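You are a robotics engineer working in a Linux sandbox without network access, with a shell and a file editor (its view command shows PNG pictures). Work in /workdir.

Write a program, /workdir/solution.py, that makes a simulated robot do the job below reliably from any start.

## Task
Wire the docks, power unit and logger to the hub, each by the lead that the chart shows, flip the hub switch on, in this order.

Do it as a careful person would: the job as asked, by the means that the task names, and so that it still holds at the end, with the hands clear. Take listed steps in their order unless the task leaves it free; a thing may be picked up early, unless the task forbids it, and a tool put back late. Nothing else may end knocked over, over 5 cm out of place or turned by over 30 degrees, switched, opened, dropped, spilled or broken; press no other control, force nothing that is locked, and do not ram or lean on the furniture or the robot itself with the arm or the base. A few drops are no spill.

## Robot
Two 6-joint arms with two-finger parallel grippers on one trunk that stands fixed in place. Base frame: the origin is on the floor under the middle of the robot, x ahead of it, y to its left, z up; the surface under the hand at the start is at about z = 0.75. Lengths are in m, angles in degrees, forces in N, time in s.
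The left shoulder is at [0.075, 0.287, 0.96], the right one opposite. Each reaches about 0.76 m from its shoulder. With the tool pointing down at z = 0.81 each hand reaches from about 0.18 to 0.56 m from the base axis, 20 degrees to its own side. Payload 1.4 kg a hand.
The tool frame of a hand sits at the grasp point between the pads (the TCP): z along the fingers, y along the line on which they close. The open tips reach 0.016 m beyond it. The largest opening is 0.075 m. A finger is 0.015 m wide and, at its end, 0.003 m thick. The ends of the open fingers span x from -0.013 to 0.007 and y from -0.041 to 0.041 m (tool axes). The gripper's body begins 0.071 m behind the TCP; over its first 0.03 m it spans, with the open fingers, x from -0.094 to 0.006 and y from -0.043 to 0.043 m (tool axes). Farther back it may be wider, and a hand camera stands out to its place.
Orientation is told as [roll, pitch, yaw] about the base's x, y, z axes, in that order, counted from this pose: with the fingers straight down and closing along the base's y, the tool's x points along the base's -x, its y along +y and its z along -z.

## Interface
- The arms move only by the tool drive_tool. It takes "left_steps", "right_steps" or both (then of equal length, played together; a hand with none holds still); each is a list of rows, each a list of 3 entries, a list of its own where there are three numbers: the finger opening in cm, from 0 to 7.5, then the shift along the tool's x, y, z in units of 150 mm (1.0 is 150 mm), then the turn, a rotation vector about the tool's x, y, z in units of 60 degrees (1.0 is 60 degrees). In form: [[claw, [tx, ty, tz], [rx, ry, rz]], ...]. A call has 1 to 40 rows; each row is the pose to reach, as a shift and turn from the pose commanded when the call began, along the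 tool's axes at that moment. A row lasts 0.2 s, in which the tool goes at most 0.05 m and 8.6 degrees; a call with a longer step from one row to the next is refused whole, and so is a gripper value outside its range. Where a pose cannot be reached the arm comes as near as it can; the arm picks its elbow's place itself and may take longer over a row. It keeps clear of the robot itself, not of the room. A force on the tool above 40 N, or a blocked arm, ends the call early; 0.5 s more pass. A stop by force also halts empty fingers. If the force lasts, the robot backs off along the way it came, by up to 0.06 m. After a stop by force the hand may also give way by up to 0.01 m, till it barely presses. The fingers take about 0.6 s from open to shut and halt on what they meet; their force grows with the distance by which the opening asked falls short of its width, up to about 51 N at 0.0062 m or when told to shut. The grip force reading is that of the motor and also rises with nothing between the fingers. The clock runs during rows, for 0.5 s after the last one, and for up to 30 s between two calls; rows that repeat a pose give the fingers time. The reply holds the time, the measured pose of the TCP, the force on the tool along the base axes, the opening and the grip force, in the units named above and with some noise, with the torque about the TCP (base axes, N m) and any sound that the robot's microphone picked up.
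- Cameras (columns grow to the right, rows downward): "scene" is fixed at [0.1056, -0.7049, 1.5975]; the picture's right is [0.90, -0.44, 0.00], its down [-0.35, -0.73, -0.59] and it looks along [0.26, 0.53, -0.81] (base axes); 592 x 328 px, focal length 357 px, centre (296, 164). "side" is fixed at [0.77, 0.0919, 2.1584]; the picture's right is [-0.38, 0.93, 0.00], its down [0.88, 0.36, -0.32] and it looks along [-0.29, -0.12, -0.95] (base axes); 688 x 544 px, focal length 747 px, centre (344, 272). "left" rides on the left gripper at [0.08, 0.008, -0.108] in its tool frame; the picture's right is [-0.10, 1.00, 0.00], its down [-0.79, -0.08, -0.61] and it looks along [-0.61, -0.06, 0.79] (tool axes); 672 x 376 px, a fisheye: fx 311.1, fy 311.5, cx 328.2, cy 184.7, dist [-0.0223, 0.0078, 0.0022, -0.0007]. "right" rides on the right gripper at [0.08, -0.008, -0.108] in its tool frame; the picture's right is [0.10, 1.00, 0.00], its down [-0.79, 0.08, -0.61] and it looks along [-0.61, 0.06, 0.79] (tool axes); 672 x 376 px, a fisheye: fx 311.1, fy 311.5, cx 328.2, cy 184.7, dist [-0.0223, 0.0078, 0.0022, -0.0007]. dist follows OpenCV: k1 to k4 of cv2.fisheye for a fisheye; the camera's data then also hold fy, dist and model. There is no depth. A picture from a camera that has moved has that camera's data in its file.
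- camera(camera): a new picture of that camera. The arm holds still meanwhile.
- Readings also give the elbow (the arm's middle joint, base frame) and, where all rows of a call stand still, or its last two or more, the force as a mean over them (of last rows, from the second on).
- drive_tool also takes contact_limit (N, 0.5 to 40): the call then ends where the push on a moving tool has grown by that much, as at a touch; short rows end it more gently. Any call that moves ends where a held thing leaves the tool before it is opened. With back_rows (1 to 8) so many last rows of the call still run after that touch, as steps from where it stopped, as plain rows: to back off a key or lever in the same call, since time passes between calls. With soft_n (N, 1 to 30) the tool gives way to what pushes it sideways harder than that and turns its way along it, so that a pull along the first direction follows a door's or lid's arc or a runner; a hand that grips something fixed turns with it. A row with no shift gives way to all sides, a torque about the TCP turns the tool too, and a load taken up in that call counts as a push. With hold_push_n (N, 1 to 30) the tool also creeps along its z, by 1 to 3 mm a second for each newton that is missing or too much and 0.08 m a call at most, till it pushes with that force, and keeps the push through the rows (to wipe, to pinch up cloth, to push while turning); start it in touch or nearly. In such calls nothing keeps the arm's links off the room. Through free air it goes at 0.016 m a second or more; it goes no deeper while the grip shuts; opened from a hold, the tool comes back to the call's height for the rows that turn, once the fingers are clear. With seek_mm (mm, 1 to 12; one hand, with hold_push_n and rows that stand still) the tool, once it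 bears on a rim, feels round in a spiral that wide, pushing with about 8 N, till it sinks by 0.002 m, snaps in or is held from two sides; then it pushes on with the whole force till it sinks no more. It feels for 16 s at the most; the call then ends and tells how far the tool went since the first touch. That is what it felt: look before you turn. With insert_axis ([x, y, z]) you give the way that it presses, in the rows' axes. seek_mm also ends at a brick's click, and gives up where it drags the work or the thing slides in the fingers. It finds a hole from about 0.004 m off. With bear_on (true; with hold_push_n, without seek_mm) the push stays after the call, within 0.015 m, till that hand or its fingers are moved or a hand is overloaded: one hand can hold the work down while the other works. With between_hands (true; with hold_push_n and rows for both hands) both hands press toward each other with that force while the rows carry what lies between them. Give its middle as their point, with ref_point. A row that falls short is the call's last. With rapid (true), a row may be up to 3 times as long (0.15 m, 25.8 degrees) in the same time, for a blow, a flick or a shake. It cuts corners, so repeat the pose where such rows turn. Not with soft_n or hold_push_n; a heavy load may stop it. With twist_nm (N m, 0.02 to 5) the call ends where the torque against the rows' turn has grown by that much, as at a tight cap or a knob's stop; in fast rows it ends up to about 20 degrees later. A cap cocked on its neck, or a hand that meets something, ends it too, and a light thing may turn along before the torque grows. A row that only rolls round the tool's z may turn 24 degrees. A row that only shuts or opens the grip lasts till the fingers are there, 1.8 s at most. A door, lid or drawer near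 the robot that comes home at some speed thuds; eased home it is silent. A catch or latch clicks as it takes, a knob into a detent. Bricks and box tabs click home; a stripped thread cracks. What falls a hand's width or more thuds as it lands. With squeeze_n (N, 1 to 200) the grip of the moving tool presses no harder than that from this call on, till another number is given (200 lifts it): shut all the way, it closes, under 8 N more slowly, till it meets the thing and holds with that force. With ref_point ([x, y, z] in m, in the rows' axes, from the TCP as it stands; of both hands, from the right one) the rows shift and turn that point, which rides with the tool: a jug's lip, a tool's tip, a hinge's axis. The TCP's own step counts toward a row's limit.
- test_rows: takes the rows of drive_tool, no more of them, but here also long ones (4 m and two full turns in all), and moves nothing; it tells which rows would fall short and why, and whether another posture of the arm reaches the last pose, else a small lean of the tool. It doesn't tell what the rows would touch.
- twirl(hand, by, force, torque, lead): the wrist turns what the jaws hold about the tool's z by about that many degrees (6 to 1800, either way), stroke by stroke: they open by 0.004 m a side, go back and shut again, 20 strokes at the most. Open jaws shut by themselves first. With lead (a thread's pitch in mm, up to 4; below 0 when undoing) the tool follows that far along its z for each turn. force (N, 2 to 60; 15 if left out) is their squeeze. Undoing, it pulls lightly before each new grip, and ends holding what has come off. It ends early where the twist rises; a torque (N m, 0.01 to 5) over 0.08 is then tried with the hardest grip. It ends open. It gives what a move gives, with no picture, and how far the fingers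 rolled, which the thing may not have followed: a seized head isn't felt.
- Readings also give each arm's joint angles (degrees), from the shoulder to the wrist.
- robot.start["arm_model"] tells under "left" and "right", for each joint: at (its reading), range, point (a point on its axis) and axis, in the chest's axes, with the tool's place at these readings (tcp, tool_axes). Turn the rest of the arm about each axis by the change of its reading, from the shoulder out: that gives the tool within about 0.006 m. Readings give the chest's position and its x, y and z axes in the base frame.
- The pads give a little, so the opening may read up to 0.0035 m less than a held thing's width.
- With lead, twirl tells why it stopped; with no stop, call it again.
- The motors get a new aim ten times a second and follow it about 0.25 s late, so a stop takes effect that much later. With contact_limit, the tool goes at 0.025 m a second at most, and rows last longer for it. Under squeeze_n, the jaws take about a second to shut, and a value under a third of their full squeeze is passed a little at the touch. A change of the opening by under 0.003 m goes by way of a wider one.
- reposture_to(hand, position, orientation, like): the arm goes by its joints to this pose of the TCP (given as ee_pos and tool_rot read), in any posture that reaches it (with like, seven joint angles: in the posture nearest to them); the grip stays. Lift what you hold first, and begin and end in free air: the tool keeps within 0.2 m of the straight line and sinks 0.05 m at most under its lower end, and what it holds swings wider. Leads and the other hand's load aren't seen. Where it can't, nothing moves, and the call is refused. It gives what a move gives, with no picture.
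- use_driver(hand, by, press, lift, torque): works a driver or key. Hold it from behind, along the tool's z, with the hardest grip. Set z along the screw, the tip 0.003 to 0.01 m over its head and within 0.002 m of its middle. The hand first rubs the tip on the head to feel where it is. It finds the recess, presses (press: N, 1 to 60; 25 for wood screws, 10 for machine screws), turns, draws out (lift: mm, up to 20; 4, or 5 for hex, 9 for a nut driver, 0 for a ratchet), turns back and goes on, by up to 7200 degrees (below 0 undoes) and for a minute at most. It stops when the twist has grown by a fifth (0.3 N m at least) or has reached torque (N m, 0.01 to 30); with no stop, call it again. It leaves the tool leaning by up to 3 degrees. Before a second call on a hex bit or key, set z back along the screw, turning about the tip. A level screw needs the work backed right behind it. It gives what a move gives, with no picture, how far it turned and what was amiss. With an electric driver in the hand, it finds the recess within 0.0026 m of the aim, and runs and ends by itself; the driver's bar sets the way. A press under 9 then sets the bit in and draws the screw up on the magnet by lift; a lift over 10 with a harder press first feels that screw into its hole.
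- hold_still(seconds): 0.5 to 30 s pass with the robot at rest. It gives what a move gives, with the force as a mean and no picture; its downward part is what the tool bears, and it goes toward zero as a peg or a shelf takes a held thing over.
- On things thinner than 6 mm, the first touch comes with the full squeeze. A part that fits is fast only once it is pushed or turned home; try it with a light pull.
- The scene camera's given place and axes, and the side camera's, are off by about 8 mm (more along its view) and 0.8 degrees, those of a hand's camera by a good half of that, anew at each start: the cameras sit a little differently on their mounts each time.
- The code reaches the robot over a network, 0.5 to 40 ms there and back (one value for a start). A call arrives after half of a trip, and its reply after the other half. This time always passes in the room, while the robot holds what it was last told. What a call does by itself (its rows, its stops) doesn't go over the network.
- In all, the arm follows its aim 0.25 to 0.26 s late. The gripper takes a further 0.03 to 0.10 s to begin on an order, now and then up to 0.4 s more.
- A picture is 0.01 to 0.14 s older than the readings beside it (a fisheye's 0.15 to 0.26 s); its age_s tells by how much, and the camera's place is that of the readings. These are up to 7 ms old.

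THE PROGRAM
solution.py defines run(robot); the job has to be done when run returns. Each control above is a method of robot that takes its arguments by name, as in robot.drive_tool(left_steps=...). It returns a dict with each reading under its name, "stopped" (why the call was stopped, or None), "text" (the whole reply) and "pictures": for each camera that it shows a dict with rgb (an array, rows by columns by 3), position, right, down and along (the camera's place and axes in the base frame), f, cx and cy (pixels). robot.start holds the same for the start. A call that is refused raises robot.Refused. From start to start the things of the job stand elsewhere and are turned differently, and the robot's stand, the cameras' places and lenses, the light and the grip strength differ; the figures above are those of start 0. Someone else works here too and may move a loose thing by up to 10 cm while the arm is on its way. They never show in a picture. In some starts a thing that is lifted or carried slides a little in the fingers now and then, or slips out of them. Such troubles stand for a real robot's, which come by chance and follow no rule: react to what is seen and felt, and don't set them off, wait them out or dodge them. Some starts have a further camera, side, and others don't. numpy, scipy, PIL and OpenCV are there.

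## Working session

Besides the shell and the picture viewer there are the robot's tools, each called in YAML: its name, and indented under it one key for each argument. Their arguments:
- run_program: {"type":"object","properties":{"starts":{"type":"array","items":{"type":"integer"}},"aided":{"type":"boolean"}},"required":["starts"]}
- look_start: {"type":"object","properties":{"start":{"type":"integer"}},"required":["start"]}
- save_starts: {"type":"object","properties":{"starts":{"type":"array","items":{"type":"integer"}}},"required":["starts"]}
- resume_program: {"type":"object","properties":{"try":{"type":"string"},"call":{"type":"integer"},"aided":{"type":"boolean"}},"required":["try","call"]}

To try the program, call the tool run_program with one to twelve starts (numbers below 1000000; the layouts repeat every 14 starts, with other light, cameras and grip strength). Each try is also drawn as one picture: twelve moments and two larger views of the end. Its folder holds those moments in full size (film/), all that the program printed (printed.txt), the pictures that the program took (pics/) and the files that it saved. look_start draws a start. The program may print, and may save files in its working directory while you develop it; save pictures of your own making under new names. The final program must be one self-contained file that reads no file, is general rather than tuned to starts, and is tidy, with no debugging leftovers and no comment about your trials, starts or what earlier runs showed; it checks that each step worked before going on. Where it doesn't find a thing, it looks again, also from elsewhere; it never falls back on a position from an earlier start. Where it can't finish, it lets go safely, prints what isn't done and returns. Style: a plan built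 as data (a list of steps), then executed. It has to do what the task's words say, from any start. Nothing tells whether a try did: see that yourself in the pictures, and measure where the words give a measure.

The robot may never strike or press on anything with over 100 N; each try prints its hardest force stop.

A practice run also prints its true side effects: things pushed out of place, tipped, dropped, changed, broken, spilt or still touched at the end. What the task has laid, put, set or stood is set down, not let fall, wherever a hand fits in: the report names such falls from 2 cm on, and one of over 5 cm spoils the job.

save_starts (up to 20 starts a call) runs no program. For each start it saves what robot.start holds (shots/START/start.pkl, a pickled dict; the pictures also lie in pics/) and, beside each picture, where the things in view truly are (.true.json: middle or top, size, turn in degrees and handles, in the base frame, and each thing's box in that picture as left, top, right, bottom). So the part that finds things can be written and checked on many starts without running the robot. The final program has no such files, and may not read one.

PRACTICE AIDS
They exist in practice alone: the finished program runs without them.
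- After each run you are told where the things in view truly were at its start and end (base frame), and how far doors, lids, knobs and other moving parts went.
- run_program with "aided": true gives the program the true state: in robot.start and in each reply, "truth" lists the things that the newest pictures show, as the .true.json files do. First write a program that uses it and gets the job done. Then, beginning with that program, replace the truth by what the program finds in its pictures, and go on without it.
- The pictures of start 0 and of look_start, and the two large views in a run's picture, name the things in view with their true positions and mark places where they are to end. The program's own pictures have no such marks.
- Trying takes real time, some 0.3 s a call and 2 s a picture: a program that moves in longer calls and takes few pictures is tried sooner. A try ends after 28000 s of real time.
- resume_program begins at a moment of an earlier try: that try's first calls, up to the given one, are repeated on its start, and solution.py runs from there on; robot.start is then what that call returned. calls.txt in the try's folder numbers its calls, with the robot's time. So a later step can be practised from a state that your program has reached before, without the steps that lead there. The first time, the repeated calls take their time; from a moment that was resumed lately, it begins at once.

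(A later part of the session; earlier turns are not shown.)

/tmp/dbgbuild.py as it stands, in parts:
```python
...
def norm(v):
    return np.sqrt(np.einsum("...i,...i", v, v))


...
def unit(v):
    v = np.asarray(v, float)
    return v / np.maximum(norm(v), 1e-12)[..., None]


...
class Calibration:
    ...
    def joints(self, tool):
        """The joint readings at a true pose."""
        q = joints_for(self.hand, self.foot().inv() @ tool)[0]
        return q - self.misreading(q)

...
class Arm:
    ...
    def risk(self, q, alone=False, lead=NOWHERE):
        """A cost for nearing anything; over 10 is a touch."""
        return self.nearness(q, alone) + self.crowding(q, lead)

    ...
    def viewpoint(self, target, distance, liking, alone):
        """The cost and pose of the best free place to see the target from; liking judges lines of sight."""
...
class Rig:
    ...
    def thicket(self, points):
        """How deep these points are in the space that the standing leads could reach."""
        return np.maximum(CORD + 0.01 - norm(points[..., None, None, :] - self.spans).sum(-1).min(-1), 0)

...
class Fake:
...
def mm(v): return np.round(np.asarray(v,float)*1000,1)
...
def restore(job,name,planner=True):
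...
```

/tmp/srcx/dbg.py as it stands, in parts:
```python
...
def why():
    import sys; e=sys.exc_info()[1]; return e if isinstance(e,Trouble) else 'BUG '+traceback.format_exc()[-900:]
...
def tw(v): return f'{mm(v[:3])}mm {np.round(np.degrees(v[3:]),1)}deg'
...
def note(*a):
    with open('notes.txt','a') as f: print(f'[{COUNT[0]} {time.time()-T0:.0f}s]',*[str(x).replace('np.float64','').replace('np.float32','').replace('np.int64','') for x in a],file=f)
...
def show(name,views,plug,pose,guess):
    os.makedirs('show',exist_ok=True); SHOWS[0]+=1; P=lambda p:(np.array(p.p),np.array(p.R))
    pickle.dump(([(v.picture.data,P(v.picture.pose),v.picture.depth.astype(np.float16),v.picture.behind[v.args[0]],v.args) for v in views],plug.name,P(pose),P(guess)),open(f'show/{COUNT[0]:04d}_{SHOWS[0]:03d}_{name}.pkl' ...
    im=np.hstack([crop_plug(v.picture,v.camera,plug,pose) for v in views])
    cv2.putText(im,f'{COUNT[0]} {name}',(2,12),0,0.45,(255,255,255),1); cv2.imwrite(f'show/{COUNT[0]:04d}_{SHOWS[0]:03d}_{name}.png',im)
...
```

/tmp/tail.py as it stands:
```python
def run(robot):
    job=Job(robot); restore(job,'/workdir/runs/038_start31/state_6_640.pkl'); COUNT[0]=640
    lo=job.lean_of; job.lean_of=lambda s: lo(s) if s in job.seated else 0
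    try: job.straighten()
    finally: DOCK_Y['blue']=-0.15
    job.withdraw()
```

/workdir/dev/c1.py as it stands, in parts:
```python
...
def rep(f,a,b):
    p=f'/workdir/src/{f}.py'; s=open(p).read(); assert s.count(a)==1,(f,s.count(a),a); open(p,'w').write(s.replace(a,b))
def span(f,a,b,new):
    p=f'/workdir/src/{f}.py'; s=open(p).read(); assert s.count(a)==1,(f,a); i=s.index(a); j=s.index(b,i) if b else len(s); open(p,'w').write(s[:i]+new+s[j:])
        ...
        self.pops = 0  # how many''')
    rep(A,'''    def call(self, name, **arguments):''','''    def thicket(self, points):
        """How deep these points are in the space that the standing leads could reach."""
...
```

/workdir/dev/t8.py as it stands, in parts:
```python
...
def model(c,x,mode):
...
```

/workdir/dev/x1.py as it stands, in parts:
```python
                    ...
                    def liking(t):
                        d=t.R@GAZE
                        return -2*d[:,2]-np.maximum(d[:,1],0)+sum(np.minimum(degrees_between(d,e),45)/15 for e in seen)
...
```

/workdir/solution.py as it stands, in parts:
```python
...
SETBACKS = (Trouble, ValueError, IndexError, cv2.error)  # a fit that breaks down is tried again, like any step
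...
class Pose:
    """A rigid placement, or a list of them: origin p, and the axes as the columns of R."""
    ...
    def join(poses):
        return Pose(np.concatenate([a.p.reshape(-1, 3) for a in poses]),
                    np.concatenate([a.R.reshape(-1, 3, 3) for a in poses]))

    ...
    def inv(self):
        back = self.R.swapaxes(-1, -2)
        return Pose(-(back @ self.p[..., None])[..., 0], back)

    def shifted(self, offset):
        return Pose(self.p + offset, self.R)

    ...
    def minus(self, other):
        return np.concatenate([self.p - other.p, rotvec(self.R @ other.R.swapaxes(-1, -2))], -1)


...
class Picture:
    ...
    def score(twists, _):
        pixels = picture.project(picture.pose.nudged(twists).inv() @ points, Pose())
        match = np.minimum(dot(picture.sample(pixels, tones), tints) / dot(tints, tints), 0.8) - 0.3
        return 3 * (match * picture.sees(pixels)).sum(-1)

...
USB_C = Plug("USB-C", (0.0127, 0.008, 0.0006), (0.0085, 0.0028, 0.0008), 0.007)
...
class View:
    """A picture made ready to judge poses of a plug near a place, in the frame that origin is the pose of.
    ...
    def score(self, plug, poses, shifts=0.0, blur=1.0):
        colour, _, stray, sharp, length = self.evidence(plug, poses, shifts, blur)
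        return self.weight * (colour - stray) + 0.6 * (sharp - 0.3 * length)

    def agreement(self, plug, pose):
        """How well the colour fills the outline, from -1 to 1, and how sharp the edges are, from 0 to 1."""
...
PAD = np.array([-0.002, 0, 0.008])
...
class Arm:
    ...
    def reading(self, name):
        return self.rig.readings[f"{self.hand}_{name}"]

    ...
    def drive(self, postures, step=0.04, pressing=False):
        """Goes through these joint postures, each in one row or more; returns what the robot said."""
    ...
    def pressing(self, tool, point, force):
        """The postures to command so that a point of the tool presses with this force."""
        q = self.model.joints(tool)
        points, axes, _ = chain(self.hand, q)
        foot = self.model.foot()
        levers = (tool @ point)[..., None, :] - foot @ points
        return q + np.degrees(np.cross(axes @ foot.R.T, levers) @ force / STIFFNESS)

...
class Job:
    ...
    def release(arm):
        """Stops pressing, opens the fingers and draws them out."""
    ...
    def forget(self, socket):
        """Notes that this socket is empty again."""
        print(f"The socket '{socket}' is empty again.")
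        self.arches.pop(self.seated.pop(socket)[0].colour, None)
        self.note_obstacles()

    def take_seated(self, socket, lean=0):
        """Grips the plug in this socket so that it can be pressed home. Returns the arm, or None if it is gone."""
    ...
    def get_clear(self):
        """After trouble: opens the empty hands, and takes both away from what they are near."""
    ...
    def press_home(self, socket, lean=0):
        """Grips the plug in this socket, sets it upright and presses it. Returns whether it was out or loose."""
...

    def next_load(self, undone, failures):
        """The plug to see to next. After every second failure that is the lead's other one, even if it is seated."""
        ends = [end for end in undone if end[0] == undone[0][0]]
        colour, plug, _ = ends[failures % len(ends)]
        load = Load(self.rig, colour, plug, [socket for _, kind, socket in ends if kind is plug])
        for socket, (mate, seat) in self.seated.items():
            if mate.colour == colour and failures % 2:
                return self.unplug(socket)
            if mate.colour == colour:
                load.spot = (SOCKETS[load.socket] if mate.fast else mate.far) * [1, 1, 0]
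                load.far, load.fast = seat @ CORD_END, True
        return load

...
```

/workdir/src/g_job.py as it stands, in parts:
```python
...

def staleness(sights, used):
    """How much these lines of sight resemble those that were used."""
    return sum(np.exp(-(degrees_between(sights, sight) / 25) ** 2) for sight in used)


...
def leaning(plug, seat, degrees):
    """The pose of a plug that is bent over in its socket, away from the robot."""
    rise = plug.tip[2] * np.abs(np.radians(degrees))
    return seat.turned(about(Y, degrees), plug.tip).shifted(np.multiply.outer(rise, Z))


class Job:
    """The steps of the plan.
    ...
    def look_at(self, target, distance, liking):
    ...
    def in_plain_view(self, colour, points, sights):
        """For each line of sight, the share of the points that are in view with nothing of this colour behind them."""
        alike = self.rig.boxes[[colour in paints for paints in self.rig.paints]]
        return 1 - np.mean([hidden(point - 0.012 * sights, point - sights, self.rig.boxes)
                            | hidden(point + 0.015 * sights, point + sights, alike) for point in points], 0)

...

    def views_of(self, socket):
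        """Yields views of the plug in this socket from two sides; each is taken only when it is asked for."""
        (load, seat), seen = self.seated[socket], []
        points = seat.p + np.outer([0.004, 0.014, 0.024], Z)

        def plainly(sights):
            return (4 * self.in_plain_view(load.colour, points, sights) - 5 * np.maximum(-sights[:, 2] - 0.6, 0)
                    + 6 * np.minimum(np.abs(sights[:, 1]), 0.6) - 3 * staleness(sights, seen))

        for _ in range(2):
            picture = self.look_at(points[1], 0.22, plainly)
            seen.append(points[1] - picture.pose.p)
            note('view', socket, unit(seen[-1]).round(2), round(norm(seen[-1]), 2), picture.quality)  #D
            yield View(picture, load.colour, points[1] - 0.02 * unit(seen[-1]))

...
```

```bash
cd /workdir; grep -n "def sureness" -A22 bak/src_12/g_job.py; cd dev; cat > ln4.py <<'E'
from rb import *
import sys
job=S.Job(S.Fake(31)); S.restore(job,'/workdir/runs/038_start31/state_12_1260.pkl')
for dist,zz,w in ((0.25,0.5,10),(0.26,0.55,14)):
  print(dist,zz,w)
  for s in [c+' dock' for c in S.DOCK_Y]:
    load,seat=job.seated[s]
    points = seat.p + np.outer([0.004, 0.014, 0.024], S.Z); seen=[]
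    def plainly(sights):
        return (4 * job.in_plain_view(load.colour, points, sights) - w * np.maximum(np.abs(sights[:, 2] +zz)-0.1, 0)
                + 6 * np.minimum(np.abs(sights[:, 1]), 0.7) - 3 * S.staleness(sights, seen))
    for k in range(2):
        c,t,arm=min([(*arm.viewpoint(points[1],dist,plainly,alone=True),arm) for arm in job.arms.values()],key=lambda o:o[0]); v=points[1]-t@S.LENS
        seen.append(v)
        print('  ',s.ljust(12),arm.hand.ljust(5),round(c,1),S.unit(v).round(2),round(S.norm(v),2),'risk',arm.risk(arm.model.joints(t),True).round(2),'thicket',S.mm(job.rig.thicket(t.p)),S.mm(job.rig.thicket(t@S.LENS)),S.mm(t.p), 'cords', S.mm(S.norm(job.rig.cords-t.p).min()), job.in_plain_view(load.colour, points, S.unit(v)[None]))
print(job.rig.cords[:,2].max(), S.CORD)
E
timeout 400 python3 ln4.py
```

```text
593:    def sureness(self, socket):
594-        """How well a plug is seen in this socket: above zero it seems to be there."""
595-        (load, seat), seen, sharpness = self.seated[socket], [], []
596-        points = seat.p + np.array([[0.004], [0.014], [0.024]]) * Z
597-
598-        def plainly(sights):
599-            return (4 * self.in_plain_view(load.colour, points, sights) - 5 * np.maximum(-sights[:, 2] - 0.6, 0)
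600-                    - 3 * staleness(sights, seen))
601-
602-        while len(seen) < 2 and not np.sum(sharpness) > 0.6:
603-            picture = self.look_at(points[1], 0.22, plainly)
604-            seen.append(points[1] - picture.pose.p)
605-            view = View(picture, load.colour, points[1] + 0.02 * unit(-seen[-1]))
606-            sharpness.append(view.agreement(load.plug, seat)[1])
607-            note('seated?', socket, np.round(sharpness, 2), np.round(view.agreement(load.plug, seat)[0], 2))  #D
608-            show('sure', [view], load.plug, seat, seat)  #D
609-        return np.mean(sharpness) - (0.37 if load.colour == "white" else 0.45)
610-
611-    def press_home(self, socket):
612-        """Grips the plug in this socket and presses it. Returns whether it had come out, or was loose."""
613-        arm = self.take_seated(socket)
614-        if not arm:
615-            self.forget(socket)
0.25 0.5 10
   red dock     left  -1.0 [ 0.13 -0.91 -0.39] 0.25 risk 0.23 thicket 31.0 0.0 [ 71.3 249.9 118.5] cords 52.9 [0.6667]
   red dock     right 0.5 [ 0.48  0.77 -0.42] 0.38 risk 0.21 thicket 34.5 0.0 [-12.6 -55.7 175.9] cords 35.0 [0.6667]
   yellow dock  left  -0.5 [ 0.47 -0.8  -0.39] 0.26 risk 0.62 thicket 90.9 0.0 [ 51.4 170.3 120. ] cords 34.1 [0.6667]
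   yellow dock  right 0.2 [-0.02  0.92 -0.38] 0.3 risk 0.51 thicket 72.7 0.0 [ 99.  -96.9 135.9] cords 54.1 [0.6667]
   green dock   right -0.2 [ 0.51  0.77 -0.39] 0.25 risk 0.9 thicket 106.5 5.6 [  51.4 -161.4  115.5] cords 27.2 [0.6667]
   green dock   left  -0.1 [ 0.5  -0.77 -0.39] 0.34 risk 0.37 thicket 64.9 0.0 [ -5.5 109.9 151.7] cords 23.2 [0.6667]
   blue dock    right -0.4 [ 0.18  0.92 -0.36] 0.25 risk 0.27 thicket 36.5 0.0 [  67.8 -252.1  115.2] cords 48.9 [0.6667]
   blue dock    left  0.4 [ 0.42 -0.82 -0.38] 0.33 risk 0.73 thicket 77.5 0.0 [-14.2  -0.7 147.9] cords 30.2 [0.6667]
0.26 0.55 14
   red dock     left  -0.7 [ 0.5  -0.75 -0.43] 0.29 risk 0.26 thicket 23.6 0.0 [ 14.4 265.5 139.2] cords 21.8 [0.6667]
   red dock     right 0.5 [ 0.5   0.75 -0.43] 0.27 risk 1.48 thicket 105.5 12.6 [ -7.5  65.2 131.7] cords 18.3 [0.6667]
   yellow dock  left  0.6 [ 0.19 -0.9  -0.39] 0.3 risk 0.74 thicket 51.1 0.0 [ 35.  185.  136.6] cords 28.2 [0.6667]
   yellow dock  right 1.0 [ 0.13  0.9  -0.41] 0.39 risk 0.02 thicket 2.9 0.0 [  40.7 -171.9  178.3] cords 42.3 [0.6667]
   green dock   left  0.1 [ 0.48 -0.77 -0.43] 0.37 risk 0.07 thicket 8.3 0.0 [-31.1 122.2 172.7] cords 50.0 [0.6667]
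   green dock   right 0.4 [ 0.09  0.91 -0.39] 0.29 risk 0.32 thicket 49.1 0.0 [  56.5 -187.   136.2] cords 46.9 [0.6667]
   blue dock    right 0.4 [ 0.38  0.78 -0.49] 0.27 risk 0.18 thicket 25.7 0.0 [  46.3 -255.3  136.7] cords 31.9 [0.3333]
   blue dock    left  0.5 [ 0.5  -0.76 -0.4 ] 0.33 risk 0.61 thicket 72.5 0.0 [-23.9 -17.  149.7] cords 32.6 [0.6667]
0.18862683176842018 0.29
```

```bash
cd /workdir/dev; cat > c15.py <<'E'
from c1 import *
span(G,'    def views_of(self, socket):','    def press_home','''    def views_of(self, socket, distance, liking):
        """Yields views of the plug in this socket from two sides; each is taken only when it is asked for."""
        (load, seat), seen = self.seated[socket], []
        points = seat.p + np.outer([0.004, 0.014, 0.024], Z)

        def plainly(sights):
            return 4 * self.in_plain_view(load.colour, points, sights) + liking(sights) - 3 * staleness(sights, seen)

        for _ in range(2):
            picture = self.look_at(points[1], distance, plainly)
            seen.append(points[1] - picture.pose.p)
            note('view', socket, unit(seen[-1]).round(2), round(norm(seen[-1]), 2), picture.quality)  #D
            yield View(picture, load.colour, points[1] - 0.02 * unit(seen[-1]))

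    def sureness(self, socket):
        """How well a plug is seen in this socket: above zero it seems to be there."""
        (load, seat), sharpness = self.seated[socket], []
        for view in self.views_of(socket, 0.22, lambda sights: -5 * np.maximum(-sights[:, 2] - 0.6, 0)):
            sharpness.append(view.agreement(load.plug, seat)[1])
            note('seated?', socket, np.round(sharpness, 2), np.round(view.agreement(load.plug, seat)[0], 2))  #D
            show('sure', [view], load.plug, seat, seat)  #D
            if sharpness[-1] > 0.6:
                break
        return np.mean(sharpness) - (0.37 if load.colour == "white" else 0.45)

    def lean_of(self, socket):
        """The angle by which the plug in this socket is clearly seen to be bent over, or 0."""
        (load, seat), angles, scores = self.seated[socket], np.arange(-28, 29, 4), 0
        shifts = 0.5 * np.stack(np.meshgrid(range(-3, 4), range(-3, 4)), -1).reshape(-1, 1, 2)
        for view in self.views_of(socket, 0.25, along_the_row):
            scores = scores + np.array([view.score(load.plug, Pose.join([pose] * len(shifts)), shifts).max()
                                        for pose in leaning(load.plug, seat, angles)])
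            evidence = scores[np.abs(angles) > 10].max() - scores[np.abs(angles) < 6].max()
            note('lean', socket, angles[scores.argmax()], round(evidence, 1), scores.round())  #D
            show('lean', [view], load.plug, leaning(load.plug, seat, angles[scores.argmax()]), seat)  #D
            if evidence < -4:
                break
        return angles[scores.argmax()] if evidence > 10 else 0

''')
rep(G,'''def staleness(''','''def along_the_row(sights):
    return 6 * np.minimum(np.abs(sights[:, 1]), 0.7) - 10 * np.maximum(np.abs(sights[:, 2] + 0.5) - 0.1, 0)


def staleness(''')
E
cat c1.py | head -30; python3 c15.py; cd ..; grep -n "def press_home" -B3 -A3 src/g_job.py; cat src/[a-z]_*.py src/dbg.py /tmp/tail.py > solution.py; python3 -c "import solution"; cat src/dbg.py | head -60
```

```text
from ed import *
A,F,G='e_arm','f_plan','g_job'
def rep(f,a,b):
    p=f'/workdir/src/{f}.py'; s=open(p).read(); assert s.count(a)==1,(f,s.count(a),a); open(p,'w').write(s.replace(a,b))
def span(f,a,b,new):
    p=f'/workdir/src/{f}.py'; s=open(p).read(); assert s.count(a)==1,(f,a); i=s.index(a); j=s.index(b,i) if b else len(s); open(p,'w').write(s[:i]+new+s[j:])
if __name__=='__main__':
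    rep(A,'OPEN = 0.075\n','LEDGE = TRUNK[:1] + [0, 0, 0, 0.04, 0, 0.025]  # what the trunk may hide from a camera\nOPEN = 0.075\n')
    rep(A,'hidden(base @ targets - 0.03 * X, base @ (tools @ LENS), TRUNK)','hidden(base @ targets, base @ (tools @ LENS), LEDGE)')
    rep(A,'box_solid(*TRUNK[0])','box_solid(*LEDGE[0])')
    # the thicket
    rep(A,'''        return cost + sum(3 * np.exp''','''        cost = cost + 6 * self.rig.thicket(middles[..., self.HOOKS, :]).max(-1)
        return cost + sum(3 * np.exp''')
    rep(A,'''    BULKY =''','''    HOOKS = [0, 5, 13]  # the balls of the fingertips and the camera
    BULKY =''')
    span(A,'    def way_out(self):','    def back_off(self):','''    def way_out(self):
        """Postures that draw the empty fingers back along their own line, out of any loop of a lead, as far as there is room."""
        backs = np.linspace(0, 0.16, 9)
        lifts = np.repeat([0, 0.4, 1], 5)[:, None]
        leans = np.tile([0 * X, X, -X, Y, -Y], (3, 1))[:, None]
        ways = self.model.tool(self.aim_q).backed(backs).shifted((lifts * np.maximum(backs - 0.04, 0))[..., None] * Z)
        ways = ways @ Pose(R=spin(3.5 * backs[:, None] * leans))
        q = self.model.joints(ways)
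        near, crowd = self.nearness(q), self.crowding(q)
        free = (self.model.room(ways) > 1) & (near < max(near[0, 0], 3) + 0.5) & (crowd < crowd[0, 0] + 3)
        caught = 0.6 * self.rig.thicket(ways.p) + np.maximum(0.11 - ball_distance(ways.p, self.rig.lead, 0), 0)
        costs = np.where(np.cumprod(free | (backs == 0), 1), caught + 0.01 * backs + 0.015 * (lifts + norm(leans)), np.inf)
        way, end = np.unravel_index(costs.argmin(), costs.shape)
        note(self.hand, 'way out', way, end, mm(caught[way, [0, end]]))  #D
        return q[way, 1:end + 1]
640-                break
641-        return angles[scores.argmax()] if evidence > 10 else 0
642-
643:    def press_home(self, socket, lean=0):
644-        """Grips the plug in this socket, sets it upright and presses it. Returns whether it was out or loose."""
645-        (load, seat), arm = self.seated[socket], self.take_seated(socket, lean)
646-        if not arm:
# ---- development aids
import pickle, os, time, glob, traceback
np.set_printoptions(precision=4,suppress=True,linewidth=250)
cv2.setNumThreads(1)
COUNT=[0]; T0=time.time(); GLANCE=[True]; SHOWS=[0]
_call=Rig.call
def _logged(self,name,**a):
    if COUNT[0]>3300: raise SystemExit
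    r=_call(self,name,**a); COUNT[0]+=1
    if not isinstance(self.robot,Fake):
        with open('log.pkl','ab') as f: pickle.dump((COUNT[0],name,a,{k:v for k,v in r.items() if k!='pictures' or name=='camera'}),f)
        if name=='test_rows' and 'short' in r['text']: note('   test:',extra(r)[:160])
        if name!='camera' and name!='test_rows' and extra(r).strip(' |'): note('   robot:',extra(r)[:300])
    return r
Rig.call=_logged
class Fake:
    Refused=KeyError
    def __init__(s,start): s.start=pickle.load(open(f'/workdir/shots/{start}/start.pkl','rb')) if isinstance(start,int) else start
    def camera(s,camera): return s.next
def extra(r): return ' | '.join(l for l in r['text'].split('\n') if not l.startswith(('left_','right_','chest','clock','stops so far')) and 'joints allow' not in l)
def why():
    import sys; e=sys.exc_info()[1]; return e if isinstance(e,Trouble) else 'BUG '+traceback.format_exc()[-900:]
def mm(v): return np.round(np.asarray(v,float)*1000,1)
def tw(v): return f'{mm(v[:3])}mm {np.round(np.degrees(v[3:]),1)}deg'
def desc(P): return f'{mm(P@MIDDLE)} yaw {np.degrees(np.arctan2(-P.z[0],P.z[1])):.1f} dip {-np.degrees(np.arcsin(P.z[2])):.1f} roll {np.degrees(np.arcsin(P.x[2])):.1f}'
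def note(*a):
    with open('notes.txt','a') as f: print(f'[{COUNT[0]} {time.time()-T0:.0f}s]',*[str(x).replace('np.float64','').replace('np.float32','').replace('np.int64','') for x in a],file=f)
def draw_plug(im,pic,cam,plug,pose,sc=1,off=(0,0),col=(0,255,255)):
    eye=pose.inv()@cam.p
    for (a,b,n1,n2),cr in zip(plug.edges,plug.crease):
        f1,f2=(eye-a)@n1>0,(eye-a)@n2>0
        if f1!=f2 or (f1 and cr):
            px=(pic.project(pose@np.array([a,b]),cam)-off+.5)*sc-.5
            cv2.line(im,*[tuple(np.rint(p*8).astype(int).tolist()) for p in px],col,1,cv2.LINE_AA,3)
def crop_plug(pic,cam,plug,pose,half=55,sc=2,raw=False):
    c=np.rint(pic.project(pose@MIDDLE,cam)).astype(int).clip(-50,750); off=c-half
    im=cv2.warpAffine(pic.rgb[...,::-1],np.float32([[sc,0,(-off[0]+.5)*sc-.5],[0,sc,(-off[1]+.5)*sc-.5]]),(2*half*sc,)*2,flags=cv2.INTER_CUBIC)
    if not raw: draw_plug(im,pic,cam,plug,pose,sc,off,(255,0,255))
    return im
_vinit=View.__init__
def _vi(self,picture,colour,place,origin=Pose(),slack=0.0007,in_hand=False):
    _vinit(self,picture,colour,place,origin,slack,in_hand); self.args=(colour,place,(np.array(origin.p),np.array(origin.R)),slack)
View.__init__=_vi
_pinit=Picture.__init__
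def _pi(self,data): _pinit(self,data); self.data={k:v for k,v in data.items()}
Picture.__init__=_pi
def show(name,views,plug,pose,guess):
    os.makedirs('show',exist_ok=True); SHOWS[0]+=1; P=lambda p:(np.array(p.p),np.array(p.R))
    pickle.dump(([(v.picture.data,P(v.picture.pose),v.picture.depth.astype(np.float16),v.picture.behind[v.args[0]],v.args) for v in views],plug.name,P(pose),P(guess)),open(f'show/{COUNT[0]:04d}_{SHOWS[0]:03d}_{name}.pkl','wb'))
    im=np.hstack([crop_plug(v.picture,v.camera,plug,pose) for v in views])
    cv2.putText(im,f'{COUNT[0]} {name}',(2,12),0,0.45,(255,255,255),1); cv2.imwrite(f'show/{COUNT[0]:04d}_{SHOWS[0]:03d}_{name}.png',im)
def glance(rig,name):
    if not GLANCE[0]: return
    os.makedirs('glance',exist_ok=True)
    im=rig.call('camera',camera='scene')['pictures']['scene']['rgb'][...,::-1].copy()
    cv2.putText(im,f'{COUNT[0]} {name}',(2,12),0,0.45,(0,255,255),1); cv2.imwrite(f'glance/{COUNT[0]:04d}_{name}.png',im)
def job_state(job):
    rig=job.rig; P=lambda p:(np.array(p.p),np.array(p.R))
    return dict(arms={h:(a.model.terms,a.model.covariance,[(q,*P(c),w) for q,c,w in a.model.sightings],P(a.model.mount),P(a.aim),a.opening,a.model.tips,a.resting) for h,a in rig.arms.items()},
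        lead=rig.lead,arches=job.arches,readings={k:v for k,v in rig.readings.items() if k not in('pictures','truth')},
```

```bash
cd /workdir/dev; cat > c16.py <<'E'
from c1 import *
span(G,'    def press_home(self, socket, lean=0):','    def next_load','''    def press_home(self, socket, lean=0):
        """Grips the plug in this socket, sets it upright and presses it. One that is out or loose explains a pop."""
        (load, seat), arm = self.seated[socket], self.take_seated(socket, lean)
        if not arm:
            self.rig.explain_pop()
            return self.forget(socket)
        grip = leaning(load.plug, seat, lean).inv() @ arm.model.tool(arm.aim_q - arm.sag)
        tools = leaning(load.plug, seat, lean * np.array([0.6, 0.2, -0.2, -0.2, 0, 0])) @ grip
        said = arm.drive([arm.pressing(tool.shifted(-0.00025 * force * Z), PAD, -force * Z) + arm.sag
                          for tool, force in zip(tools, (3, 6, 10, 13, 13, 13))], pressing=True)
        note('pressed', tw(arm.pose.minus(tools[-1])), mm(arm.gap), arm.reading('force'))  #D
        if "snap" in said:
            self.rig.explain_pop()
        print(f"The plug in '{socket}'", "was loose and is home again." if "snap" in said else "is firm.")
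        self.release(arm)

    def check_plugs(self):
        """Accounts for the plugs that were heard to come out, by trying those ill seen, small, or near the noise."""
        sureness = {socket: (self.sureness(socket) - 0.1 * (load.plug is USB_C)
                             + 0.8 * min(norm(seat.p - self.rig.popped_at), 0.25))
                    for socket, (load, seat) in self.seated.items() if self.rig.pops}
        note('sureness', {s: round(v, 2) for s, v in sureness.items()}) if sureness else 0  #D
        for socket in sorted(sureness, key=sureness.get)[:self.rig.pops + 5]:
            try:
                if self.rig.pops:
                    self.press_home(socket)
            except SETBACKS:
                note('TROUBLE', why())  #D
                self.get_clear()
                if self.rig.pops and self.sureness(socket) < -0.03:
                    self.rig.explain_pop()
                    self.forget(socket)
        self.rig.pops = 0

''')
rep(A,'''    def call(self, name, **arguments):''','''    def explain_pop(self):
        self.pops = max(self.pops - 1, 0)

    def call(self, name, **arguments):''')
E
python3 c16.py; cd ..; cat src/[a-z]_*.py src/dbg.py /tmp/tail.py > solution.py; python3 -c "import solution"
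```

```text
(no output)
```

resume_program:
  try: "038_start31"
  call: 640

```text
start 31: the program ran to its end; ended at 757 s after 47 calls; force stops 0; side effects: none; picture: runs/054_start31/film.png
truly, at the start (base frame, m): red lead middle [0.354, 0.172, 0.752]; red plug middle [0.367, 0.008, 0.754], turned -175.0 degrees; red plug middle [0.34, 0.335, 0.754], turned 5.0 degrees; yellow lead middle [0.245, -0.224, 0.752]; yellow plug middle [0.236, -0.059, 0.754], turned 3.0 degrees; yellow plug middle [0.255, -0.388, 0.754], turned -177.0 degrees; green lead middle [0.319, 0.243, 0.752]; green plug middle [0.339, 0.08, 0.754], turned -166.0 degrees; green plug middle [0.316, 0.406, 0.754], turned 0.0 degrees; blue lead middle [0.319, -0.28, 0.752]; blue plug middle [0.336, -0.116, 0.754], turned -6.0 degrees; blue plug middle [0.301, -0.443, 0.754], turned 174.0 degrees; black lead middle [0.288, 0.192, 0.753]; black plug middle [0.303, 0.027, 0.755], turned -174.0 degrees; black plug middle [0.274, 0.356, 0.755], turned 7.0 degrees; white lead middle [0.409, -0.264, 0.753]
truly, at the end (base frame, m): red lead middle [0.517, 0.065, 0.841]; red plug middle [0.488, 0.011, 0.791], turned 179.0 degrees; red plug middle [0.567, 0.11, 0.794], turned 180.0 degrees; yellow lead middle [0.555, -0.002, 0.819]; yellow plug middle [0.488, -0.023, 0.791], turned -1.0 degrees; yellow plug middle [0.564, 0.011, 0.793], turned 2.0 degrees; green lead middle [0.525, -0.121, 0.845]; green plug middle [0.488, -0.057, 0.791], turned -178.0 degrees; green plug middle [0.563, -0.09, 0.792], turned 178.0 degrees; blue lead middle [0.323, -0.28, 0.752]; blue plug middle [0.336, -0.116, 0.754], turned -6.0 degrees; blue plug middle [0.302, -0.442,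 0.754], turned 167.0 degrees; black lead middle [0.287, 0.19, 0.753]; black plug middle [0.291, 0.025, 0.755], turned 179.0 degrees; black plug middle [0.274, 0.355, 0.755], turned 6.0 degrees; white lead middle [0.41, -0.259, 0.753]
The plug in 'red dock' leans by 20 degrees.
The socket 'red dock' is empty again.
```

```bash
cd /workdir/runs/054_start31; cut -c1-260 notes.txt; ls show; cat printed.txt
```

```text
[640 653s] right way out 0 0 [0. 0.]
[640 654s] right travel [-190.1 -284.8  252.2] 34 2.0 [0. 0.] 0.0
[642 658s] left way out 0 0 [0. 0.]
[642 658s] left travel [ 71.3 249.9 118.5] 0 0.1 [0. 0.] 0.0
[645 661s] view red dock [ 0.1  -0.91 -0.39] 0.25 (36, 0.75)
[645 661s] lean red dock -20 28.1 [  4.  12.  33.  32.  24.  15.   5.  -5. -12. -12. -20. -26. -28. -29. -31.]
[645 661s] left way out 0 0 [0. 0.]
[645 661s] left travel [  1.  239.5 123.2] 0 0.5 [0. 0.] 0.0
[648 663s] view red dock [ 0.45 -0.8  -0.38] 0.26 (76, 0.81)
[648 663s] lean red dock -20 49.3 [  7.  24.  58.  57.  42.  26.   8. -11. -20. -29. -41. -52. -57. -58. -63.]
[648 663s] unplug red dock left 9.4 [ 0.82  0.   -0.57] [0. 1. 0.]
[648 663s] left way out 0 0 [0. 0.]
[648 663s] left travel [  9.1 150.   81.1] 14 2.6 [0.  0.9] 0.9
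[656 673s] left settle [-2.4  2.7 -1.6] [-0.5  0.3  0.3] [ 0.11  0.15 -0.42 -0.03  0.06  0.21]
[660 677s] left settle [-0.8 -2.3  1.3] [0.1 0.8 0.6] [-0.04  0.34 -0.46 -0.17 -0.03  0.21]
[661 679s] gap in socket 0.0 38.9
[666 682s] left way out 0 6 [88.5  0. ]
[668 683s] left way out 0 0 [0. 0.]
[668 683s] left travel [ 26.  141.4 119.6] 41 1.3 [0.1 0.3] 0.3
[671 686s] view yellow dock [ 0.44 -0.8  -0.4 ] 0.25 (71, 0.79)
[671 686s] lean yellow dock 4 -3.8 [ 13.   7.   7.   2.   4.   4.   7.  15.  21.  21.  17.   6.  -5. -13. -20.]
[671 686s] left way out 0 2 [24.8  0. ]
[673 687s] left travel [-215.8  368.4  252.2] 25 1.3 [0. 0.] 0.0
[675 688s] right way out 0 0 [0. 0.]
[675 688s] right travel [  47.5 -108.6  143.4] 2 1.8 [0.  0.4] 0.4
[678 691s] view yellow dock [ 0.19  0.91 -0.38] 0.31 (44, 0.65)
[678 692s] lean yellow dock 4 -10.3 [  4.  -1.  -3.  -3.  10.  18.  27.  36.  44.  42.  34.  11.  -5. -15. -18.]
[678 692s] right way out 0 2 [38.2  0. ]
[680 692s] right travel [  76.2 -147.2  118.7] 10 0.7 [0.  0.2] 0.2
[683 694s] view green dock [-0.01  0.93 -0.37] 0.24 (44, 0.76)
[683 694s] lean green dock 0 -30.8 [-46. -41. -27. -16. -12.   8.  23.  28.  27.  19.  -2. -15. -18. -29. -29.]
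[683 694s] right way out 0 1 [15.4  0. ]
[685 695s] right travel [-190.1 -284.8  252.2] 14 1.4 [0. 0.] 0.0
0645_001_lean.pkl
0645_001_lean.png
0648_002_lean.pkl
0648_002_lean.png
0651_003_take.pkl
0651_003_take.png
0671_004_lean.pkl
0671_004_lean.png
0678_005_lean.pkl
0678_005_lean.png
0683_006_lean.pkl
0683_006_lean.png
The plug in 'red dock' leans by 20 degrees.
The socket 'red dock' is empty again.
```

```bash
cd /workdir/runs/054_start31; python3 -c "
import cv2,glob,numpy as np
ims=[cv2.imread(f) for f in sorted(glob.glob('show/*.png'))]
im=np.hstack(ims); cv2.imwrite('/workdir/view/a.png',cv2.resize(np.vstack([np.hstack(ims[:3]),np.hstack(ims[3:])]),None,fx=1.8,fy=1.8))"; ls pics | tail -12; grep -n "gap in socket" ../*/notes.txt | head -20; grep -n "def turned" -A6 ../../src/a_geom.py; sed -n 1,60p ../../src/d_plug.py
```

```text
699_left.json
699_left.png
703_left.json
703_left.png
704_left.json
704_left.png
723_left.json
723_left.png
730_right.json
730_right.png
735_right.json
735_right.png
../031_start16/notes.txt:614:[1073 1812s] gap in socket 10.1
../031_start17/notes.txt:533:[784 1372s] gap in socket 15.1
../031_start18/notes.txt:353:[549 869s] gap in socket 14.8
../031_start18/notes.txt:717:[1291 2137s] gap in socket 10.1
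../031_start19/notes.txt:869:[1586 2625s] gap in socket 7.0
../031_start19/notes.txt:876:[1607 2655s] gap in socket 0.0
../031_start19/notes.txt:988:[1782 2861s] gap in socket 0.2
../031_start19/notes.txt:997:[1805 2903s] gap in socket 16.0
../031_start19/notes.txt:1250:[2197 3453s] gap in socket 1.8
../031_start19/notes.txt:1257:[2222 3478s] gap in socket 14.0
../031_start19/notes.txt:1264:[2247 3510s] gap in socket 6.8
../031_start19/notes.txt:1273:[2276 3536s] gap in socket 8.0
../031_start19/notes.txt:1280:[2301 3571s] gap in socket 7.4
../031_start19/notes.txt:1287:[2326 3598s] gap in socket 8.0
../031_start19/notes.txt:1517:[2674 3968s] gap in socket 13.2
../031_start19/notes.txt:1611:[2851 4255s] gap in socket 13.8
../031_start21/notes.txt:4605:[6075 10932s] gap in socket 15.1
../031_start21/notes.txt:4612:[6098 10974s] gap in socket 8.2
../031_start21/notes.txt:4619:[6123 11020s] gap in socket 7.2
../031_start21/notes.txt:4626:[6150 11060s] gap in socket 7.2
124:    def turned(self, turn, point):
125-        """Turned about one of its own points; the turn is in the outer axes."""
126-        return Pose(self @ point - turn @ self.R @ point, turn @ self.R)
127-
128-    def angle_to(self, other):
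129-        return np.degrees(np.arccos(np.clip(((self.R * other.R).sum((-1, -2)) - 1) / 2, -1, 1)))
130-
# ---------------------------------------------------------------- the plugs
# A plug's frame lies in the face of its body from which the metal end stands out. z points
# to the tip, x along the wide side.

BODY = 0.025
MIDDLE = np.array([0, 0, -BODY / 2])
CORD_END = np.array([0, 0, -0.035])
CORD = 0.29
PAD_GIVE = 0.001
END_FOR_END = Pose(2 * MIDDLE, about(Y, 180))


def prism_edges(width, thickness, bevel, z0, z1, taper=1.0):
    """The edges of a bevelled bar: both ends, and the normals of the faces on the left and right."""
    x, y = width / 2, thickness / 2
    ring = np.array([[x, y - bevel, 0], [x - bevel, y, 0], [bevel - x, y, 0], [-x, y - bevel, 0]])
    ring, after = np.vstack([ring, -ring]), np.roll(np.arange(8), -1)
    low, high = taper * ring + z0 * Z, ring + z1 * Z
    faces, caps = unit(np.cross(low[after] - low, high - low)), np.tile(Z, (8, 1))
    return np.concatenate([np.stack(edges, 1) for edges in ((low[after], high[after], faces, faces[after]),
                                                            (high, high[after], caps, faces),
                                                            (low, low[after], faces, -caps))])


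class Plug:
    """A kind of plug: width, thickness and bevel of its body and its metal end, and that end's length."""

    def __init__(self, name, body, metal, length):
        self.name, self.size, self.tip, self.round = name, np.array(body[:2]), length * Z, body[0] == body[1]
        parts = [prism_edges(*body, -BODY, 0), prism_edges(0.007, 0.007, 0.002, CORD_END[2], -BODY, 0.65),
                 prism_edges(*metal, 0, length)]
        self.edges, self.part = np.concatenate(parts), np.repeat([0, 1, 2], 24)
        self.corners, self.ends = np.unique(self.edges[:, :2].reshape(-1, 3).round(6), axis=0, return_inverse=True)
        self.crease = (np.abs(self.edges[:, 2:, 1]).max(1) > 0.9) & (self.part == 0) & (not self.round)
        self.body = np.array([[*-self.size / 2, -BODY], [*self.size / 2, 0]])
        self.metal = np.array([[x * metal[0], 0, z * length] for x in (-0.3, 0, 0.3) for z in (0.2, 0.4, 0.6, 0.85)])

    def misfit(self, gap):
        """How ill a gap of the fingers fits the body's width and thickness. A barrel may be held by its corners."""
        miss = gap + PAD_GIVE - self.size
        return np.abs(miss - np.clip(miss, 0, 0.0035 * self.round))


USB_A = Plug("USB-A", (0.0158, 0.0086, 0.0007), (0.012, 0.0045, 0.0003), 0.0095)
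USB_C = Plug("USB-C", (0.0127, 0.008, 0.0006), (0.0085, 0.0028, 0.0008), 0.007)
USB_B = Plug("USB-B", (0.015, 0.0123, 0.0008), (0.012, 0.008, 0.002), 0.012)
BARREL = Plug("barrel", (0.0107, 0.0107, 0.0031), (0.0053, 0.0053, 0.0015), 0.010)


class View:
    """A picture made ready to judge poses of a plug near a place, in the frame that origin is the pose of.

    In a hand's shade a white plug looks like the table. There only what is unlike the tone at the place counts.
    """

    def __init__(self, picture, colour, place, origin=Pose(), slack=0.0007, in_hand=False):
        self.picture, self.camera = picture, origin.inv() @ picture.pose
        self.distance = norm(place - self.camera.p)
        scale = picture.focal[0] / self.distance
        self.slack = slack * scale
```

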